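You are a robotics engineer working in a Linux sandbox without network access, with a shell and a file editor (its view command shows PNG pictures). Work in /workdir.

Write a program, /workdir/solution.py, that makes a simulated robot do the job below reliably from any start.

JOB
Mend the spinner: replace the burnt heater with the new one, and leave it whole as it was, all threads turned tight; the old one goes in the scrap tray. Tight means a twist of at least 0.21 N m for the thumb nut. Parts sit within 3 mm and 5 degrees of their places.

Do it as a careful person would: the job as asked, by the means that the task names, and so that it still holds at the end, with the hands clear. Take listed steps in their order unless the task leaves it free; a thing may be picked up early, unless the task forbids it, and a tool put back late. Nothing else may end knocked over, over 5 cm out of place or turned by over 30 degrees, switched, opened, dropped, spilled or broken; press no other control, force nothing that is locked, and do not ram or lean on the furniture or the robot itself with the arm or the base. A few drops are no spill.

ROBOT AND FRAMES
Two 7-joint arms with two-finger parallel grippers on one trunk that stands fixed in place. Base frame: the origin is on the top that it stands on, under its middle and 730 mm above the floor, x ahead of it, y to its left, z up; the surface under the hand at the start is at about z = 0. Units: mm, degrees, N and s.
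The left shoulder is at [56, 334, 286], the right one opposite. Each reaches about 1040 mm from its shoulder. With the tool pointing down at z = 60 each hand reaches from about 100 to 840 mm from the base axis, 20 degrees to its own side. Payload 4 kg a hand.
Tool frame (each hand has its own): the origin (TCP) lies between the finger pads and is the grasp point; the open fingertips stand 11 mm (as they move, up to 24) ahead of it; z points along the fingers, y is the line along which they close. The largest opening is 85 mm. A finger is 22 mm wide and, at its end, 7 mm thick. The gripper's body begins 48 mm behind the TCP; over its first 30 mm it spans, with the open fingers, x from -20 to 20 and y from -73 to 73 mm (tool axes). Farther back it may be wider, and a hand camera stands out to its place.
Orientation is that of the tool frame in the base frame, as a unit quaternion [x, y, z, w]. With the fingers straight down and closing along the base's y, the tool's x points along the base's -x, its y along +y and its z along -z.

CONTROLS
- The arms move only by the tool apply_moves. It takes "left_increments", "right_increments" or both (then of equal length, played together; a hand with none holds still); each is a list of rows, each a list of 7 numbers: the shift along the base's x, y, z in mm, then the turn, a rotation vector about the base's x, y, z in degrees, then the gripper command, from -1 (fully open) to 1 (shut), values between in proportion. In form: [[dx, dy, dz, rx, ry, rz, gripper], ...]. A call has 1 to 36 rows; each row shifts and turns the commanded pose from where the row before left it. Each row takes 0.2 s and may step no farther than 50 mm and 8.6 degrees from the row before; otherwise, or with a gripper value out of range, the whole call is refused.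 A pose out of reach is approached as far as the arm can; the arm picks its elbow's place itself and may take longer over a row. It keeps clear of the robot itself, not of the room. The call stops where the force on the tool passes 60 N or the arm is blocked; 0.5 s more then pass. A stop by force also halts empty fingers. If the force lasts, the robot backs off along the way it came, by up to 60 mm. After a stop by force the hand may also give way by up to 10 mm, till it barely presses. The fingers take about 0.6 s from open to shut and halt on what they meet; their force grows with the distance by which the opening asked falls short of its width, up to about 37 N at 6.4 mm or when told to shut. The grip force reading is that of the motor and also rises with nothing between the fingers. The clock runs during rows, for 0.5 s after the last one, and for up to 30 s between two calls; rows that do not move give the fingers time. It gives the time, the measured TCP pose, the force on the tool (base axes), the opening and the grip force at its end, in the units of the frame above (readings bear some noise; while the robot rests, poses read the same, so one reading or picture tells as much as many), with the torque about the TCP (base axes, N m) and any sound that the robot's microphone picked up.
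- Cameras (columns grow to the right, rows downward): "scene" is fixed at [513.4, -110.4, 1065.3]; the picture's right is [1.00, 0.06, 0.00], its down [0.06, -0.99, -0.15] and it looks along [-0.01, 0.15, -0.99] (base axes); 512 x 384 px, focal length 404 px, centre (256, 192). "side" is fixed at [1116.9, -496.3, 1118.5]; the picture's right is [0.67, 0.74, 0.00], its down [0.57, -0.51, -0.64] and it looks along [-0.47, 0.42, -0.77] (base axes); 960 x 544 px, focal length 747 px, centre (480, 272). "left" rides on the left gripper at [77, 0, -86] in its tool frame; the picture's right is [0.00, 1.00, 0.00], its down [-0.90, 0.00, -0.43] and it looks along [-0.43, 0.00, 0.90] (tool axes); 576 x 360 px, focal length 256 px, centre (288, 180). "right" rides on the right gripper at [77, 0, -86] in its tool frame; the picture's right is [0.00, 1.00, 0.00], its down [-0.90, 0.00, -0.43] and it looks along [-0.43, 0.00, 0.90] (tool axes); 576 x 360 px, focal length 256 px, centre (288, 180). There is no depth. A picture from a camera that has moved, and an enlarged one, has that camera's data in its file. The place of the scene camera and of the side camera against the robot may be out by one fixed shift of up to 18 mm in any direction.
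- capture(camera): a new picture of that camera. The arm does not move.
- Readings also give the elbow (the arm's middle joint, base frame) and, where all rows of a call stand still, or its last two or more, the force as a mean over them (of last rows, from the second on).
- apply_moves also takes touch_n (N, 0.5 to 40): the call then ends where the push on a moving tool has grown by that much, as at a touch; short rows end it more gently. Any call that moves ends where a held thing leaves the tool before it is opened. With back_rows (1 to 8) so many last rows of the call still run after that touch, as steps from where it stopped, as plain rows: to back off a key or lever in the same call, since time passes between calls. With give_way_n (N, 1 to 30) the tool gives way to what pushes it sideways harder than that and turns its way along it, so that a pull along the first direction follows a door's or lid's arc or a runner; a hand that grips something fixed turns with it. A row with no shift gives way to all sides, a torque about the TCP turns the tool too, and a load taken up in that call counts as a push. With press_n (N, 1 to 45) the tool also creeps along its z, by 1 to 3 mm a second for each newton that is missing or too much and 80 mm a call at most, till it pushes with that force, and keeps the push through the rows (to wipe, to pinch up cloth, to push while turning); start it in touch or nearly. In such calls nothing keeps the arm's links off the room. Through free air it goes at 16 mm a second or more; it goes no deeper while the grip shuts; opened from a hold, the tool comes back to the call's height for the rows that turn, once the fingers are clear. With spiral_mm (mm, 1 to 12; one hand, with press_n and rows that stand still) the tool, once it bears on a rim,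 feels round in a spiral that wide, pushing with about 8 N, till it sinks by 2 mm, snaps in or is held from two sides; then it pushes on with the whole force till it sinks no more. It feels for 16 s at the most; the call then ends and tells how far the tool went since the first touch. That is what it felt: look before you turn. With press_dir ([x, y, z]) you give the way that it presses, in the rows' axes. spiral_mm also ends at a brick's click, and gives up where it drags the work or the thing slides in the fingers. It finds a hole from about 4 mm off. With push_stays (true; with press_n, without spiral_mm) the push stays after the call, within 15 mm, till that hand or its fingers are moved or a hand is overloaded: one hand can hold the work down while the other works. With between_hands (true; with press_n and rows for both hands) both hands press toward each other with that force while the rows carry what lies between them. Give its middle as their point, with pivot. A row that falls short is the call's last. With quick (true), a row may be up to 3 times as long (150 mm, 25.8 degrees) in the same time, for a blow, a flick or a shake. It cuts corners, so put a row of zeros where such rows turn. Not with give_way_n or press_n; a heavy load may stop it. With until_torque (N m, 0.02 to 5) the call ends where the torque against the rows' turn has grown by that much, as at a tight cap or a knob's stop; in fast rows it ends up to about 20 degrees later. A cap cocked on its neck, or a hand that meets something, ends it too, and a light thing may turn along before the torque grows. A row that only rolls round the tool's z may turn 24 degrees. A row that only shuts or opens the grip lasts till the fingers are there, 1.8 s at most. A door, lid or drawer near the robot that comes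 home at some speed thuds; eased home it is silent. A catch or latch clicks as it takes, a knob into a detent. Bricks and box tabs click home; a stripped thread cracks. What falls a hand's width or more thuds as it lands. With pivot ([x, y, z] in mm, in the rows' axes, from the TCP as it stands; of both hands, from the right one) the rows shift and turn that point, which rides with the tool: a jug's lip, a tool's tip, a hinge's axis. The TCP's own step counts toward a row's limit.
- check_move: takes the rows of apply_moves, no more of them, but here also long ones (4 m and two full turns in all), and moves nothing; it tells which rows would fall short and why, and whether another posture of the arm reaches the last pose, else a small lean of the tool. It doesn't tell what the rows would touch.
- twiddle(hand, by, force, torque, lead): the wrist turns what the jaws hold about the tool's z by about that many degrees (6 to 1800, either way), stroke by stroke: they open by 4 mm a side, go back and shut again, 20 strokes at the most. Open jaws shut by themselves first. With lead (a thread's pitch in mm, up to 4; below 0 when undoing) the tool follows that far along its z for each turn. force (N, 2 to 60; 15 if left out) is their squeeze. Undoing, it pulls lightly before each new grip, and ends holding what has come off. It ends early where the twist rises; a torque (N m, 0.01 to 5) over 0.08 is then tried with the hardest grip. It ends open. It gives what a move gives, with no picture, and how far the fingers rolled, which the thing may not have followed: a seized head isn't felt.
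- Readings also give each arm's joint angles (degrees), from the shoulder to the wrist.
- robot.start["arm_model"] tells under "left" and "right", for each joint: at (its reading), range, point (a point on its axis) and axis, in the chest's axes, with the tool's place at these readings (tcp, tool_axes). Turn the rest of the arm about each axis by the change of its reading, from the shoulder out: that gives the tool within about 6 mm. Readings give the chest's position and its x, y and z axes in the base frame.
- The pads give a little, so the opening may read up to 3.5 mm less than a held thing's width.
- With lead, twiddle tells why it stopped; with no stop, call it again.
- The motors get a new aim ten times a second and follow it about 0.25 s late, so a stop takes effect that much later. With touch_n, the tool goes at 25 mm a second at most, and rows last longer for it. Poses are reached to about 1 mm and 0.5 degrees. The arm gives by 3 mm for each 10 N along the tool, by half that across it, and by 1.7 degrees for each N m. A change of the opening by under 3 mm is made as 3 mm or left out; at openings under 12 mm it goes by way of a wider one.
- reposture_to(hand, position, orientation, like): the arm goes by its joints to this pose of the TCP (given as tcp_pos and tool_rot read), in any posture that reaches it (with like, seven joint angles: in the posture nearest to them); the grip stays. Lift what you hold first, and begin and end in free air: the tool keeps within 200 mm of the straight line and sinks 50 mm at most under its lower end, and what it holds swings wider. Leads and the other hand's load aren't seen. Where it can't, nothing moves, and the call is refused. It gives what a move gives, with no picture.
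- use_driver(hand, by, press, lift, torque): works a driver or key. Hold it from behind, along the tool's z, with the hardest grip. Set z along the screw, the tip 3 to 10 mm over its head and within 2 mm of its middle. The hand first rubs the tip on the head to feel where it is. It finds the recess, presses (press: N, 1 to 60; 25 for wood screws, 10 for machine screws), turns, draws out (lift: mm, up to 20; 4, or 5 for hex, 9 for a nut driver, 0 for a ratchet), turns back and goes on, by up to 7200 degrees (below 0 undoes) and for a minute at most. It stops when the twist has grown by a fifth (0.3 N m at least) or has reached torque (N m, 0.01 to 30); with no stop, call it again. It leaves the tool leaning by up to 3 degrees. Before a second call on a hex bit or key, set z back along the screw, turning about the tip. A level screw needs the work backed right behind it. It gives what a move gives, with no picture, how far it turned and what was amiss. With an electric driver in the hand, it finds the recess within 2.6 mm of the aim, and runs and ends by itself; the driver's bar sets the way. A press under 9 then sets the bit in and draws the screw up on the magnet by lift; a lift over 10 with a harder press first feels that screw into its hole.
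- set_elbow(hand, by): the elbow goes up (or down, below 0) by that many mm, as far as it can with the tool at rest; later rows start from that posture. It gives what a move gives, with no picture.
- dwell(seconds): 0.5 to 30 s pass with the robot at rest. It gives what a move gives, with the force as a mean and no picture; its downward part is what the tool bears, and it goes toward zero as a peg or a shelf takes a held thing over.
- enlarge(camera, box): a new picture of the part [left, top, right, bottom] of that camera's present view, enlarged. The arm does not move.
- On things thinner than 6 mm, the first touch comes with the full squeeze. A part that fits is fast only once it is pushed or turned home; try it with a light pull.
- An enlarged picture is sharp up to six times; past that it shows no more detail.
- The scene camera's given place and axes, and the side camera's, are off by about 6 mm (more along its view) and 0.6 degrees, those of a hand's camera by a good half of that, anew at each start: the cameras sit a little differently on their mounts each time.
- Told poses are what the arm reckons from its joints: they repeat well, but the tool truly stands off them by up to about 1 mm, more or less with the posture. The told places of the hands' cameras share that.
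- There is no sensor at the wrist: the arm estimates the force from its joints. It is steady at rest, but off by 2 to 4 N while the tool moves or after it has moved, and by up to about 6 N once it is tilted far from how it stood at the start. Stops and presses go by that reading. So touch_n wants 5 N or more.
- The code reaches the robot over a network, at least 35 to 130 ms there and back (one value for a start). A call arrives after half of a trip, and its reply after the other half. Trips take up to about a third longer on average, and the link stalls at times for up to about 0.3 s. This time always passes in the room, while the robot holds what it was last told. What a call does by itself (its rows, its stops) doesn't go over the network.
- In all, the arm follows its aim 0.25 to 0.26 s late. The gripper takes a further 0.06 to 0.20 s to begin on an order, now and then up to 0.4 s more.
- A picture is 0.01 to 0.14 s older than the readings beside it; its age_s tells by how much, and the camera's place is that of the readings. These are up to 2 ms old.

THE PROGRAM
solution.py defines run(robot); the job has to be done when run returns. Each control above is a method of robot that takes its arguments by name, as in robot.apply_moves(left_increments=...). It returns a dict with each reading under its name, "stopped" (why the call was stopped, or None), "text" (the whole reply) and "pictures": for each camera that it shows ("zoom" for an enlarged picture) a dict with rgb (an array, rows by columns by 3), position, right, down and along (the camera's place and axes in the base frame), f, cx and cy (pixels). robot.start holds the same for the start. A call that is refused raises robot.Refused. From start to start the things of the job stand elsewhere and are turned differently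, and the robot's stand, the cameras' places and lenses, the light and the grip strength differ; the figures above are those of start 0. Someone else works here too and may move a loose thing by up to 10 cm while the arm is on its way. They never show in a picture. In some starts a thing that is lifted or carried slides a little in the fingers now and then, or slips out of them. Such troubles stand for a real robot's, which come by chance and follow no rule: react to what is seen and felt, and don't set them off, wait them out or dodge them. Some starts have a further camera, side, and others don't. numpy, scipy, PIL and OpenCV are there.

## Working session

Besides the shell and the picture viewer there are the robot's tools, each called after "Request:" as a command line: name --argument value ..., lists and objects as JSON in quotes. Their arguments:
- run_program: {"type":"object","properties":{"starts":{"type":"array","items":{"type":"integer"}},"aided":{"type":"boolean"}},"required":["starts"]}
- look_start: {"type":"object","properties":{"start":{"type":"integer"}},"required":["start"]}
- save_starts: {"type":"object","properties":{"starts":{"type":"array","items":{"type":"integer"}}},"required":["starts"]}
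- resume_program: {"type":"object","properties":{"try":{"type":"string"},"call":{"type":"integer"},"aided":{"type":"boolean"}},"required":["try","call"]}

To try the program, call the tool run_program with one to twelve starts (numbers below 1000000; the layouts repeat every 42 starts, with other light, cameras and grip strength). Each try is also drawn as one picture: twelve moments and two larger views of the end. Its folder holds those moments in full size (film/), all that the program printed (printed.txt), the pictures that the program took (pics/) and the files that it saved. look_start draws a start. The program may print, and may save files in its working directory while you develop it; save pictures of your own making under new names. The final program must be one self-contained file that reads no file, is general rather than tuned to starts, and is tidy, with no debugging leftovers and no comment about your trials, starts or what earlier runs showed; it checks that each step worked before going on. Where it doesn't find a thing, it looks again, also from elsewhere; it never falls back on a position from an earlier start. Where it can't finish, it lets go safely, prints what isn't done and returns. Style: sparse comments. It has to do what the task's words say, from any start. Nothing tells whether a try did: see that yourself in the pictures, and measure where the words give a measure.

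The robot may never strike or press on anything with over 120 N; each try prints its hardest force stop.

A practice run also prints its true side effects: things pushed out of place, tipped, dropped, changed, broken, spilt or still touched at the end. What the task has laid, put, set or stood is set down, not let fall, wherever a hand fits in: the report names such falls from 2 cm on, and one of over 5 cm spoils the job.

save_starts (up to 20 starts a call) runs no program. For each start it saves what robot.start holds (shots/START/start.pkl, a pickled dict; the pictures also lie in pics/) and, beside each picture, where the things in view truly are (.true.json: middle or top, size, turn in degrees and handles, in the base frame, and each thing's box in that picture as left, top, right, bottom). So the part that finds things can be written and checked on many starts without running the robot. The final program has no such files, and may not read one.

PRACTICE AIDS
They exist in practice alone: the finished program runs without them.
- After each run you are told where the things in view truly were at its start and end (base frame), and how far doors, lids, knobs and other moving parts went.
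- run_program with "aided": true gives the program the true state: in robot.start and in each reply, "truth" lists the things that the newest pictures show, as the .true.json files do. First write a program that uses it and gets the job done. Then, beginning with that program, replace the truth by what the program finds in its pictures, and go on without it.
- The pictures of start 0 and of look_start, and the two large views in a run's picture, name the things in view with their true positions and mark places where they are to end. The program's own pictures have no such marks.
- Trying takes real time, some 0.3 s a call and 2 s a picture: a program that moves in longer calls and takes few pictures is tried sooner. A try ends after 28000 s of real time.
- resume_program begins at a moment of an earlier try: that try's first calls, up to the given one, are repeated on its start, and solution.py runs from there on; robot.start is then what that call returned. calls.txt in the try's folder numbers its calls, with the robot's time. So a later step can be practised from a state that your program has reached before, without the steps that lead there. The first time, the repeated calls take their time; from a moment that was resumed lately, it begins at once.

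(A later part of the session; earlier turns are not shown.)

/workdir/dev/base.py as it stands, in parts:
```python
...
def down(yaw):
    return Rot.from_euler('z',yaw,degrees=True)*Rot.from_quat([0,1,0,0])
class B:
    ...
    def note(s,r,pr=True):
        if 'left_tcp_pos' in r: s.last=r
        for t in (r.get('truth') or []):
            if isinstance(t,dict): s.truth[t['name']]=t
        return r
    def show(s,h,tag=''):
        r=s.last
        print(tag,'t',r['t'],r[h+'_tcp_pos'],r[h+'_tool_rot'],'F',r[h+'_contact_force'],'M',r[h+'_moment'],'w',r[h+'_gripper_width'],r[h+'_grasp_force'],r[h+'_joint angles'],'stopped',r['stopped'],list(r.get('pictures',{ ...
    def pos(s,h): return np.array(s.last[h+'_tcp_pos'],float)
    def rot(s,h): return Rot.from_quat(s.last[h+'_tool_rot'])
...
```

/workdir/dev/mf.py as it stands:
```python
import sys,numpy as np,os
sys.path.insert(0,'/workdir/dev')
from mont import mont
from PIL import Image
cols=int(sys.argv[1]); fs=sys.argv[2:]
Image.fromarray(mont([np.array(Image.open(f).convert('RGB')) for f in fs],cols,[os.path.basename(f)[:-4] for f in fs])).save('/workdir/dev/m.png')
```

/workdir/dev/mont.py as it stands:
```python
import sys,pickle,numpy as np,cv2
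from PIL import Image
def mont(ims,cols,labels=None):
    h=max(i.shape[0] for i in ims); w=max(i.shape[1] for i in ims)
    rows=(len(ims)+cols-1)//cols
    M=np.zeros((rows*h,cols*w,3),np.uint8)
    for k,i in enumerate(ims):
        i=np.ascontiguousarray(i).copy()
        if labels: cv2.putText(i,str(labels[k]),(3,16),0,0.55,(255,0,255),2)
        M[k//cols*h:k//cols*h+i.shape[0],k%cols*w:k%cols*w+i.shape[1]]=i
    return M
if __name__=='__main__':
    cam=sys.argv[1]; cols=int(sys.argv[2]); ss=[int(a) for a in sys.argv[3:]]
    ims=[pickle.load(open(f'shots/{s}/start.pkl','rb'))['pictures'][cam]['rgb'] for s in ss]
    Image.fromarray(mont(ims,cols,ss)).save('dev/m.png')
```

```bash
cd /workdir/runs/008_start0; grep -v -e '^snap' printed.txt | cut -c1-250 | awk '/^ +(thumb|spinner|burnt)/{printf "%s",$0; if($1=="burnt")print ""; next}{print}' | head -70;  python3 ../../dev/mf.py 3 a.png b.png c.png d.png e.png f.png g.png h.png i.png j.png k.png l.png m.png mf.png kf.png
```

```text
go 1.4s t 232.4 [463.5, -24.5, 175.4] [-0.696, 0.718, 0.001, -0.002] F [-1.2, 2.7, -0.4] M [-0.47, -0.29, 0.02] w 27.2 37.0 [6.2, 84.2, -117.2, 84.0, 86.3, 117.6, 175.7] stopped None []
go 4.8s t 235.4 [465.6, -24.6, 175.0] [-0.002, 1.0, -0.002, 0.0] F [-0.9, 2.3, -0.3] M [-0.4, -0.21, 0.06] w 27.2 37.2 [0.9, 66.8, -91.4, 83.6, 67.1, 94.1, 94.6] stopped None []
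['t: 238.7', 'right_tcp_pos: [465.9, -24.5, 175.5]', 'right_tool_rot: [-0.001, 1.0, -0.002, 0.001]', 'right_contact_force: [1.2, 1.0, 1.1]', 'right_moment: [-0.09, 0.0, -0.04]', 'right_gripper_width: 27.2', 'right_grasp_force: 36.8', 'right hand out 
 t 238.7 [465.9, -24.5, 175.5] [-0.001, 1.0, -0.002, 0.001] F [1.2, 1.0, 1.1] M [-0.09, 0.0, -0.04] w 27.2 36.8 [29.3, 34.4, -12.5, 84.8, 8.2, 61.7, 136.5] stopped None []
     thumb nut [466.0, -25.0, 159.0] [151.0, 168.0] 12.0 0     spinner lid [465.0, -24.0, 92.0] [79.0, 105.0] 31.0 0     burnt heater [465.0, -24.0, 71.0] [58.0, 84.0] 31.0 0
go 2.8s t 240.7 [464.1, -239.9, 175.2] [0.003, 1.0, 0.001, -0.002] F [0.0, 0.3, -0.3] M [-0.08, -0.03, -0.09] w 27.2 36.8 [3.7, 23.6, -11.8, 103.7, 5.6, 53.5, 161.8] stopped None []
go 2.5s t 242.2 [465.9, -239.6, 34.2] [-0.003, 1.0, -0.001, 0.001] F [0.6, 1.0, 0.7] M [-0.18, -0.13, 0.06] w 27.2 36.8 [5.9, 38.7, -9.3, 111.9, 11.8, 30.2, 156.8] stopped None []
go 2.1s t 243.6 [465.4, -239.4, 24.4] [-0.002, 1.0, 0.0, 0.001] F [-0.7, 2.3, 1.8] M [-0.36, -0.08, 0.04] w 27.2 37.2 [6.1, 39.9, -9.1, 112.3, 12.4, 28.7, 156.2] stopped stopped in row 1 (right hand): the force on the tool changed by as much as was a
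['t: 243.6', 'right_tcp_pos: [465.4, -239.4, 24.4]', 'right_tool_rot: [-0.002, 1.0, 0.0, 0.001]', 'right_contact_force: [-0.7, 2.3, 1.8]', 'right_moment: [-0.36, -0.08, 0.04]', 'right_gripper_width: 27.2', 'right_grasp_force: 37.2', "right joints all
     thumb nut [465.0, -240.0, 9.0] [0.0, 17.0] 12.0 0     spinner lid [465.0, -24.0, 92.0] [79.0, 105.0] 31.0 0     burnt heater [465.0, -24.0, 71.0] [58.0, 84.0] 31.0 0
go 1.5s t 245.2 [465.5, -239.5, 24.4] [-0.002, 1.0, 0.0, 0.001] F [-0.3, 2.1, 1.3] M [-0.35, -0.09, 0.05] w 50.0 0.1 [6.1, 39.9, -9.1, 112.3, 12.4, 28.7, 156.2] stopped None []
go 1.0s t 246.5 [464.4, -240.7, 174.8] [0.0, 1.0, 0.0, 0.001] F [0.7, 2.4, -1.1] M [-0.29, -0.03, -0.01] w 50.0 0.1 [1.8, 23.8, -14.4, 103.9, 7.2, 53.2, 160.6] stopped None []
go 1.2s t 248.0 [465.2, -23.3, 175.1] [0.003, 1.0, -0.003, -0.001] F [-1.3, 1.5, 0.4] M [-0.18, -0.21, -0.01] w 50.0 0.0 [28.1, 34.8, -14.7, 84.6, 9.6, 62.1, 134.9] stopped None []
     thumb nut [465.0, -240.0, 9.0] [0.0, 17.0] 12.0 0     spinner lid [465.0, -24.0, 92.0] [79.0, 105.0] 31.0 0     burnt heater [465.0, -24.0, 71.0] [58.0, 84.0] 31.0 0
go 0.9s t 249.4 [465.2, -24.3, 113.9] [-0.002, 1.0, 0.004, 0.0] F [-0.3, 3.9, 1.2] M [-0.65, -0.09, -0.06] w 50.0 0.0 [27.6, 39.1, -14.7, 89.8, 11.1, 52.3, 134.3] stopped None []
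     thumb nut [465.0, -240.0, 9.0] [0.0, 17.0] 12.0 0     spinner lid [465.0, -24.0, 92.0] [79.0, 105.0] 31.0 0     burnt heater [465.0, -24.0, 71.0] [58.0, 84.0] 31.0 0
go 2.2s t 251.4 [465.1, -24.3, 114.1] [-0.002, 1.0, 0.004, 0.0] F [-0.7, 4.4, 1.1] M [-0.72, -0.14, -0.07] w 34.0 36.6 [27.6, 39.1, -14.7, 89.8, 11.2, 52.3, 134.3] stopped None []
go 2.7s t 253.5 [465.3, -24.8, 190.0] [-0.002, 1.0, 0.001, 0.0] F [-0.7, 1.6, -1.0] M [-0.27, -0.2, 0.06] w 34.0 36.1 [26.8, 33.8, -16.5, 83.7, 10.1, 63.9, 135.1] stopped None []
     thumb nut [465.0, -240.0, 9.0] [0.0, 17.0] 12.0 0     spinner lid [466.0, -25.0, 168.0] [155.0, 181.0] 31.0 0     burnt heater [465.0, -24.0, 71.0] [58.0, 84.0] 31.0 0
go 2.7s t 256.3 [559.7, -218.5, 190.1] [0.003, 1.0, -0.001, 0.001] F [-0.6, 1.3, -0.4] M [-0.1, -0.16, -0.09] w 34.0 36.7 [4.4, 34.0, -13.4, 82.7, 8.4, 64.2, 160.4] stopped None []
go 2.3s t 258.4 [560.5, -221.0, 44.9] [-0.001, 1.0, -0.001, -0.002] F [1.1, 1.5, 1.4] M [-0.22, 0.06, -0.09] w 34.0 36.5 [4.7, 46.0, -12.4, 91.3, 12.9, 44.3, 157.5] stopped None []
go 1.5s t 259.8 [560.7, -220.6, 35.0] [-0.002, 1.0, -0.001, -0.002] F [-0.3, 1.9, 0.7] M [-0.24, -0.15, 0.13] w 34.0 36.4 [5.5, 46.9, -11.2, 91.5, 12.1, 43.0, 158.1] stopped stopped in row 1 (right hand): the force on the tool changed by as much as w
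['t: 259.8', 'right_tcp_pos: [560.7, -220.6, 35.0]', 'right_tool_rot: [-0.002, 1.0, -0.001, -0.002]', 'right_contact_force: [-0.3, 1.9, 0.7]', 'right_moment: [-0.24, -0.15, 0.13]', 'right_gripper_width: 34.0', 'right_grasp_force: 36.4', "right joints
go 1.0s t 261.1 [560.1, -220.5, 34.6] [-0.002, 1.0, -0.001, -0.002] F [-0.5, 1.8, -0.9] M [-0.29, -0.08, -0.08] w 85.1 0.1 [5.4, 46.8, -11.2, 91.7, 12.1, 42.9, 158.0] stopped None []
go 0.7s t 262.2 [559.9, -219.8, 100.9] [0.001, 1.0, 0.002, 0.002] F [0.6, 1.9, 0.2] M [-0.23, -0.04, 0.0] w 85.1 0.0 [3.9, 40.6, -13.5, 89.6, 11.1, 50.9, 158.6] stopped None []
     thumb nut [465.0, -240.0, 9.0] [0.0, 17.0] 12.0 0     spinner lid [561.0, -221.0, 13.0] [0.0, 26.0] 31.0 0     burnt heater [465.0, -24.0, 71.0] [58.0, 84.0] 31.0 0
go 1.2s t 264.3 [560.2, -219.9, 173.3] [0.001, 1.0, 0.002, 0.002] F [0.3, 1.6, 0.3] M [-0.23, -0.01, 0.01] w 85.1 0.0 [2.8, 35.2, -15.6, 84.3, 10.0, 61.6, 159.5] stopped None []
go 1.4s t 266.6 [465.9, -24.8, 175.8] [-0.002, 1.0, -0.002, -0.003] F [0.5, 1.7, 0.1] M [-0.27, 0.01, -0.02] w 85.1 0.0 [26.8, 35.1, -16.6, 84.3, 10.6, 62.6, 134.8] stopped None []
     thumb nut [465.0, -240.0, 9.0] [0.0, 17.0] 12.0 0     spinner lid [561.0, -221.0, 13.0] [0.0, 26.0] 31.0 0     burnt heater [465.0, -24.0, 71.0] [58.0, 84.0] 31.0 0
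go 1.4s t 268.9 [464.6, -23.8, 85.0] [0.002, 1.0, 0.002, 0.0] F [-0.7, 0.7, 1.1] M [-0.09, -0.22, 0.11] w 85.1 0.2 [28.2, 41.7, -14.1, 91.2, 12.4, 48.5, 132.6] stopped None []
     thumb nut [465.0, -240.0, 9.0] [0.0, 17.0] 12.0 0     spinner lid [561.0, -221.0, 13.0] [0.0, 26.0] 31.0 0     burnt heater [465.0, -24.0, 71.0] [58.0, 84.0] 31.0 0
go 1.8s t 270.9 [464.6, -23.9, 84.9] [0.002, 1.0, 0.001, 0.0] F [-0.7, 1.0, 1.1] M [-0.14, -0.21, 0.06] w 56.0 36.3 [28.3, 41.7, -14.1, 91.1, 12.4, 48.6, 132.6] stopped None []
go 3.0s t 273.6 [464.8, -23.7, 190.2] [0.002, 1.0, -0.003, 0.001] F [-0.8, 2.3, -0.9] M [-0.14, -0.25, -0.11] w 56.0 36.6 [27.9, 33.8, -15.2, 83.4, 9.6, 64.2, 134.9] stopped None []
     thumb nut [465.0, -240.0, 9.0] [0.0, 17.0] 12.0 0     spinner lid [561.0, -221.0, 13.0] [0.0, 26.0] 31.0 0     burnt heater [465.0, -24.0, 177.0] [163.0, 190.0] 31.0 0
go 2.2s t 275.7 [369.0, -220.6, 190.9] [-0.003, 1.0, 0.001, -0.002] F [0.5, 4.5, -1.1] M [-0.74, 0.0, 0.03] w 56.0 36.7 [4.4, 12.5, -17.4, 117.0, 4.5, 51.3, 156.0] stopped None []
go 1.9s t 277.1 [369.5, -220.2, 39.4] [0.001, 1.0, 0.001, 0.001] F [-1.5, 1.7, -0.8] M [-0.24, -0.26, 0.08] w 56.0 36.3 [12.2, 32.1, -9.3, 128.2, 14.0, 20.5, 146.7] stopped None []
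go 1.8s t 278.6 [369.2, -219.4, 26.7] [0.001, 1.0, 0.001, 0.001] F [-0.6, 1.3, 1.3] M [-0.21, -0.22, 0.06] w 56.0 36.3 [13.1, 34.1, -8.3, 128.6, 15.0, 17.9, 145.6] stopped stopped in row 1 (right hand): the force on the tool changed by as much as was
['t: 278.6', 'right_tcp_pos: [369.2, -219.4, 26.7]', 'right_tool_rot: [0.001, 1.0, 0.001, 0.001]', 'right_contact_force: [-0.6, 1.3, 1.3]', 'right_moment: [-0.21, -0.22, 0.06]', 'right_gripper_width: 56.0', 'right_grasp_force: 36.3', "right joints al
go 1.0s t 279.7 [370.1, -219.4, 26.6] [0.0, 1.0, 0.001, 0.001] F [-1.5, 0.6, 1.0] M [-0.01, -0.37, 0.11] w 85.1 0.1 [13.1, 34.2, -8.4, 128.5, 15.0, 18.0, 145.6] stopped None []
go 0.7s t 280.8 [370.0, -220.1, 100.3] [0.001, 1.0, 0.001, 0.002] F [-0.9, 1.7, -0.6] M [-0.27, -0.27, -0.02] w 85.1 0.1 [7.1, 23.3, -15.6, 124.9, 11.2, 32.8, 149.0] stopped None []
     thumb nut [465.0, -240.0, 9.0] [0.0, 17.0] 12.0 0     spinner lid [561.0, -221.0, 13.0] [0.0, 26.0] 31.0 0     burnt heater [371.0, -220.0, 13.0] [0.0, 26.0] 32.0 0
go 0.8s t 282.2 [370.3, -220.1, 175.4] [0.0, 1.0, -0.002, 0.0] F [-0.9, 2.7, 2.0] M [-0.49, -0.2, 0.0] w 85.1 0.0 [3.3, 14.4, -19.5, 118.4, 6.6, 48.2, 153.4] stopped None []
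go 1.1s t 283.7 [465.0, -23.8, 174.6] [0.0, 1.0, -0.003, -0.003] F [0.5, 0.5, 1.4] M [-0.05, -0.15, -0.03] w 85.1 0.1 [26.2, 35.4, -18.0, 84.3, 11.8, 62.7, 133.4] stopped None []
     thumb nut [465.0, -240.0, 9.0] [0.0, 17.0] 12.0 0     spinner lid [561.0, -221.0, 13.0] [0.0, 26.0] 31.0 0     burnt heater [371.0, -220.0, 13.0] [0.0, 26.0] 32.0 0
go 0.8s t 285.1 [399.5, -24.5, 175.0] [0.0, 1.0, 0.004, 0.001] F [0.4, 2.4, -0.9] M [-0.43, 0.02, 0.01] w 85.1 0.1 [29.6, 28.8, -17.9, 95.9, 10.0, 56.5, 129.1] stopped None []
     thumb nut [465.0, -240.0, 9.0] [0.0, 17.0] 12.0 0     spinner lid [561.0, -221.0, 13.0] [0.0, 26.0] 31.0 0     burnt heater [371.0, -220.0, 13.0] [0.0, 26.0] 32.0 0
go 1.4s t 287.4 [145.8, 100.7, 175.1] [0.0, 1.0, -0.003, 0.003] F [-0.3, 1.4, 0.4] M [-0.1, -0.16, 0.04] w 85.1 0.0 [64.2, 27.7, -21.1, 98.5, 12.0, 56.4, 90.2] stopped None []
go 0.7s t 288.4 [146.6, 101.6, 99.6] [-0.001, 1.0, 0.001, -0.003] F [-1.5, 2.5, -0.3] M [-0.36, -0.27, 0.02] w 85.1 0.1 [64.9, 34.5, -19.6, 104.1, 15.3, 44.0, 87.7] stopped None []
     thumb nut [465.0, -240.0, 9.0] [0.0, 17.0] 12.0 0     spinner lid [561.0, -221.0, 13.0] [0.0, 26.0] 31.0 0     burnt heater [371.0, -220.0, 13.0] [0.0, 26.0] 32.0 0
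```

View /workdir/dev/m.png

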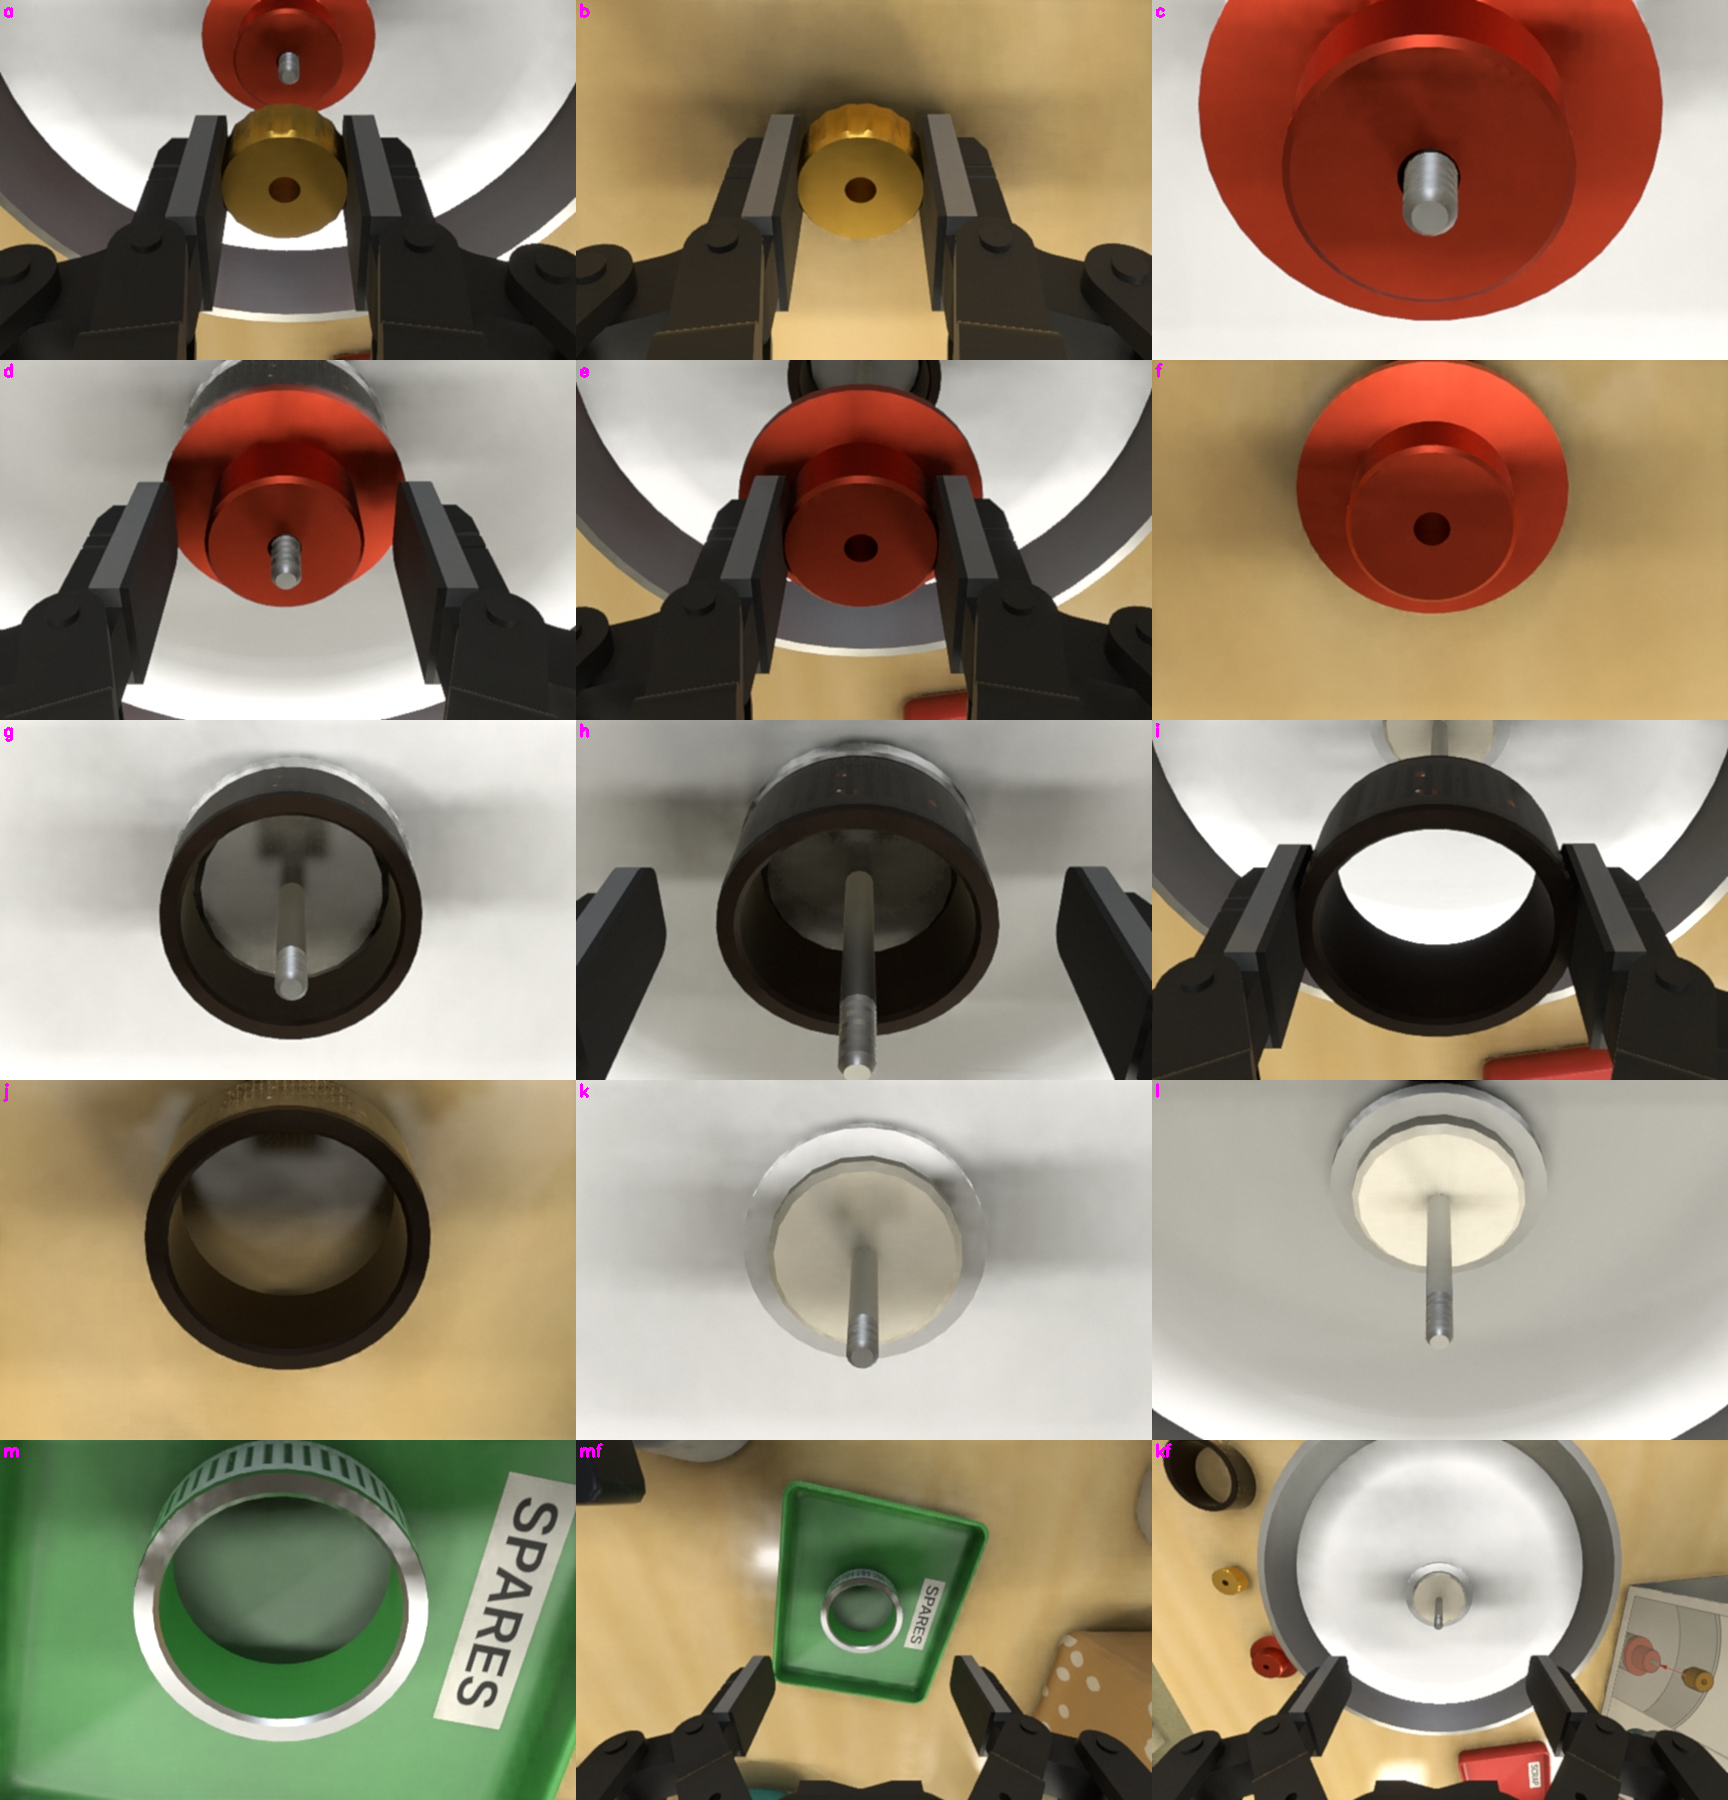

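```bash
cd /workdir && python3 - <<'E'
import pickle,numpy as np
from scipy.spatial.transform import Rotation as Rot
import sys; sys.path.insert(0,'dev')
from mont import mont
from PIL import Image
np.set_printoptions(precision=2,suppress=True,linewidth=200)
ims=[]
for s in range(12):
    d=pickle.load(open(f'shots/{s}/start.pkl','rb'))
    p=d['pictures']['right']; R=Rot.from_quat(d['right_tool_rot'])
    print(s,R.inv().apply(p['position']-d['right_tcp_pos']),R.inv().apply(p['right'])*100,R.inv().apply(p['along'])*100)
    ims.append(p['rgb'])
Image.fromarray(mont(ims,3,list(range(12)))).save('dev/m.png')
E
cat dev/base.py > solution.py; cat >> solution.py <<'E'
def run(robot):
    b=B(robot)
    h='right'
    cmd=b.pos(h)
    def mv(p,n=None,rz=0,hold=0):
        nonlocal cmd
        d=np.array(p,float)-cmd; n=n or int(max(1,np.ceil(np.linalg.norm(d)/45)))
        rows=[[*map(float,d/n),0,0,rz,-1]]*n+[[0,0,0,0,0,0,-1]]*hold
        r=b.note(robot.apply_moves(right_increments=rows)); cmd=np.array(p,float)
        print('t',r['t'],'cmd',cmd,'err',b.pos(h)-cmd,'rot',(b.rot(h)*down(0).inv()).as_rotvec(degrees=True),r['right_joint angles'],r['right_contact_force'],r['right_moment'],r['stopped'])
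    rng=np.random.default_rng(0)
    for i in range(5):
        mv([465+rng.uniform(-50,50),-24+rng.uniform(-50,50),220+rng.uniform(-30,30)]); mv(cmd); mv(cmd,hold=4)
    print('small')
    for ax in range(3):
        for d in (.3,.3,.3,-.3,-.3,-.3):
            mv(cmd+np.eye(3)[ax]*d)
    print('slow descents')
    for i in range(3):
        mv(cmd+[0,0,-20],n=5)
    mv([465,-24,200])
    for sp in (8,12,16,24):
        print('speed',sp)
        for k in range(2):
            mv(cmd,n=240//sp,rz=-sp); mv(cmd,n=240//sp,rz=sp)
        b.note(robot.set_elbow(hand=h,by=300)); b.show(h); cmd=b.pos(h)
E
```

```text
0 [ 76.2  -0.7 -86.8] [  0.02 100.     0.06] [-43.15  -0.05  90.21]
1 [ 76.23  -1.   -87.45] [  0.09 100.    -0.11] [-42.87   0.14  90.34]
2 [ 77.4  -1.1 -87. ] [  0.11 100.    -0.04] [-43.06   0.08  90.26]
3 [ 75.93   0.1  -87.25] [ -0.03 100.    -0.04] [-42.99   0.02  90.29]
4 [ 77.1  -1.  -86.8] [ -0.08 100.    -0.09] [-43.12   0.05  90.22]
5 [ 76.3   0.8 -87.2] [  0.04 100.    -0.1 ] [-43.11   0.11  90.23]
6 [ 76.33  -0.7  -87.05] [ -0.1  100.    -0.08] [-43.14   0.03  90.22]
7 [ 77.5   0.1 -86.8] [ -0.05 100.     0.  ] [-43.16  -0.02  90.21]
8 [ 76.82   0.96 -87.25] [ -0.09 100.    -0.11] [-43.15   0.07  90.22]
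9 [ 77.4   -1.03 -87.4 ] [  0.01 100.     0.1 ] [-43.14  -0.08  90.22]
10 [ 77.5   0.4 -87.2] [  0.01 100.     0.15] [-42.97  -0.13  90.29]
11 [ 77.7   0.7 -87.7] [  0.12 100.     0.14] [-43.    -0.08  90.29]
```

Request:
run_program --starts '[0]' --aided true

```text
start 0: the program ran to its end; ended at 120 s after 57 calls; force stops 0; side effects: none; picture: runs/009_start0/film.png
truly, at the start (base frame, mm): hire floss maker middle [465.0, -24.0, 58.0], turned 31.0 degrees; new heater middle [146.0, 101.0, 17.0], turned -12.0 degrees; spinner lid middle [465.0, -24.0, 92.0], turned 31.0 degrees; thumb nut middle [465.0, -24.0, 114.0], turned 31.0 degrees; burnt heater middle [465.0, -24.0, 71.0], turned 31.0 degrees; scrap tray top [789.0, 78.0, 4.0], turned 11.0 degrees; favour jar lid middle [400.0, 315.0, 81.0], turned -180.0 degrees; favour jar middle [400.0, 315.0, 43.0], turned -180.0 degrees; floss maker leaflet middle [672.0, 292.0, 133.0], turned 6.0 degrees; kraft party bag middle [240.0, 315.0, 59.0]
truly, at the end (base frame, mm): hire floss maker middle [465.0, -24.0, 58.0], turned 31.0 degrees; new heater middle [146.0, 101.0, 17.0], turned -12.0 degrees; spinner lid middle [465.0, -24.0, 92.0], turned 31.0 degrees; thumb nut middle [465.0, -24.0, 114.0], turned 31.0 degrees; burnt heater middle [465.0, -24.0, 71.0], turned 31.0 degrees; scrap tray top [789.0, 78.0, 4.0], turned 11.0 degrees; favour jar lid middle [400.0, 315.0, 81.0], turned -180.0 degrees; favour jar middle [400.0, 315.0, 43.0], turned -180.0 degrees; floss maker leaflet middle [672.0, 292.0, 133.0], turned 6.0 degrees; kraft party bag middle [240.0, 315.0, 59.0]; scrap tray middle [789.0, 78.0, 11.0], turned 11.0 degrees; spares tray middle [147.0,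 104.0, 11.0], turned -12.0 degrees
d 12
t 69.0 cmd [465.1 -24.3 199.7] err [ 0.1  0.  -0.5] rot [  0.28  -0.14 119.9 ] [67.1, 39.5, 53.5, 84.5, -32.7, 72.5, -70.0] [-0.3, 1.9, 0.0] [-0.34, -0.12, -0.15] None
t 73.7 cmd [465.1 -24.3 199.7] err [-0.1  0.2  0. ] rot [-0.23 -0.23  0.23] [32.8, 32.3, -7.0, 83.0, 4.5, 64.9, 139.5] [0.0, 1.5, 0.5] [-0.23, -0.02, 0.08] None
t 78.2 cmd [465.1 -24.3 199.7] err [ 0.2 -0.1 -0.6] rot [ -0.14  -0.42 119.9 ] [67.3, 39.3, 53.5, 84.9, -32.5, 71.9, -70.2] [-1.1, 0.6, -1.3] [-0.14, -0.2, -0.08] None
t 82.8 cmd [465.1 -24.3 199.7] err [-0.3  0.  -0.1] rot [ 0.11 -0.11  0.11] [33.2, 32.1, -6.0, 83.2, 3.5, 64.7, 140.4] [1.5, 1.5, -0.7] [-0.25, 0.05, 0.04] None
 t 83.6 [465.0, -24.6, 200.0] [0.001, 1.0, 0.001, 0.001] F [1.6, 1.6, -0.6] M [-0.27, 0.07, 0.05] w 85.1 0.0 [33.3, 32.1, -5.9, 83.2, 3.5, 64.8, 140.1] stopped None []
speed 16
t 87.9 cmd [465.  -24.6 200. ] err [ 0.2  0.2 -0.2] rot [ -0.28  -0.14 119.74] [74.6, 48.1, 73.3, 85.0, -46.2, 80.9, -59.8] [0.5, 2.3, 0.1] [-0.35, -0.05, -0.02] None
t 91.8 cmd [465.  -24.6 200. ] err [ 0.5  0.7 -0.1] rot [ 0.23 -0.11  0.34] [2.6, 50.8, -70.5, 81.8, 47.8, 80.3, 106.6] [-0.3, 3.7, 1.2] [-0.48, -0.1, -0.18] None
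t 95.6 cmd [465.  -24.6 200. ] err [ 0.   0.5 -0.2] rot [ -0.    -0.14 120.  ] [74.5, 48.0, 73.0, 85.0, -46.1, 80.9, -59.7] [1.0, 0.0, 0.3] [-0.1, -0.01, 0.08] None
t 99.3 cmd [465.  -24.6 200. ] err [0.1 0.7 0.4] rot [0.34 0.   0.34] [2.6, 50.8, -70.7, 81.7, 47.7, 80.3, 106.5] [-1.6, 1.3, 0.6] [-0.17, -0.28, -0.12] None
 t 102.2 [465.1, -24.1, 200.0] [0.001, 1.0, 0.002, -0.001] F [-0.5, 2.0, -0.8] M [-0.33, -0.14, -0.02] w 85.1 0.0 [32.0, 32.3, -7.8, 83.0, 4.4, 64.9, 139.5] stopped None []
speed 24
t 106.4 cmd [465.1 -24.1 200. ] err [-0.2 -0.4 -0.1] rot [ -0.28  -0.42 119.59] [75.6, 50.1, 77.2, 85.3, -49.1, 82.9, -57.8] [0.9, 2.5, 0.5] [-0.39, 0.01, 0.03] None
t 109.9 cmd [465.1 -24.1 200. ] err [0.2 0.1 0.1] rot [-0.11  0.    0.46] [1.0, 60.4, -86.0, 81.3, 60.1, 90.9, 98.9] [0.4, 3.1, 0.4] [-0.35, 0.07, 0.01] None
t 113.5 cmd [465.1 -24.1 200. ] err [-0.4  0.6 -0.1] rot [ -0.    -0.14 120.  ] [76.6, 55.6, 85.7, 84.9, -55.5, 89.4, -53.2] [0.4, 1.6, -0.1] [-0.27, -0.02, 0.1] None
t 117.0 cmd [465.1 -24.1 200. ] err [ 0.7 -0.4 -0.7] rot [ 0.   -0.11 -0.23] [0.8, 60.4, -86.1, 81.6, 60.3, 90.8, 98.2] [0.5, 1.5, 0.3] [-0.19, -0.08, 0.0] None
 t 119.9 [465.3, -24.3, 199.7] [-0.002, 1.0, -0.001, 0.0] F [-0.3, 1.5, 0.2] M [-0.24, -0.14, -0.08] w 85.1 0.1 [23.0, 34.3, -23.4, 82.5, 14.2, 66.2, 131.7] stopped None []
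```

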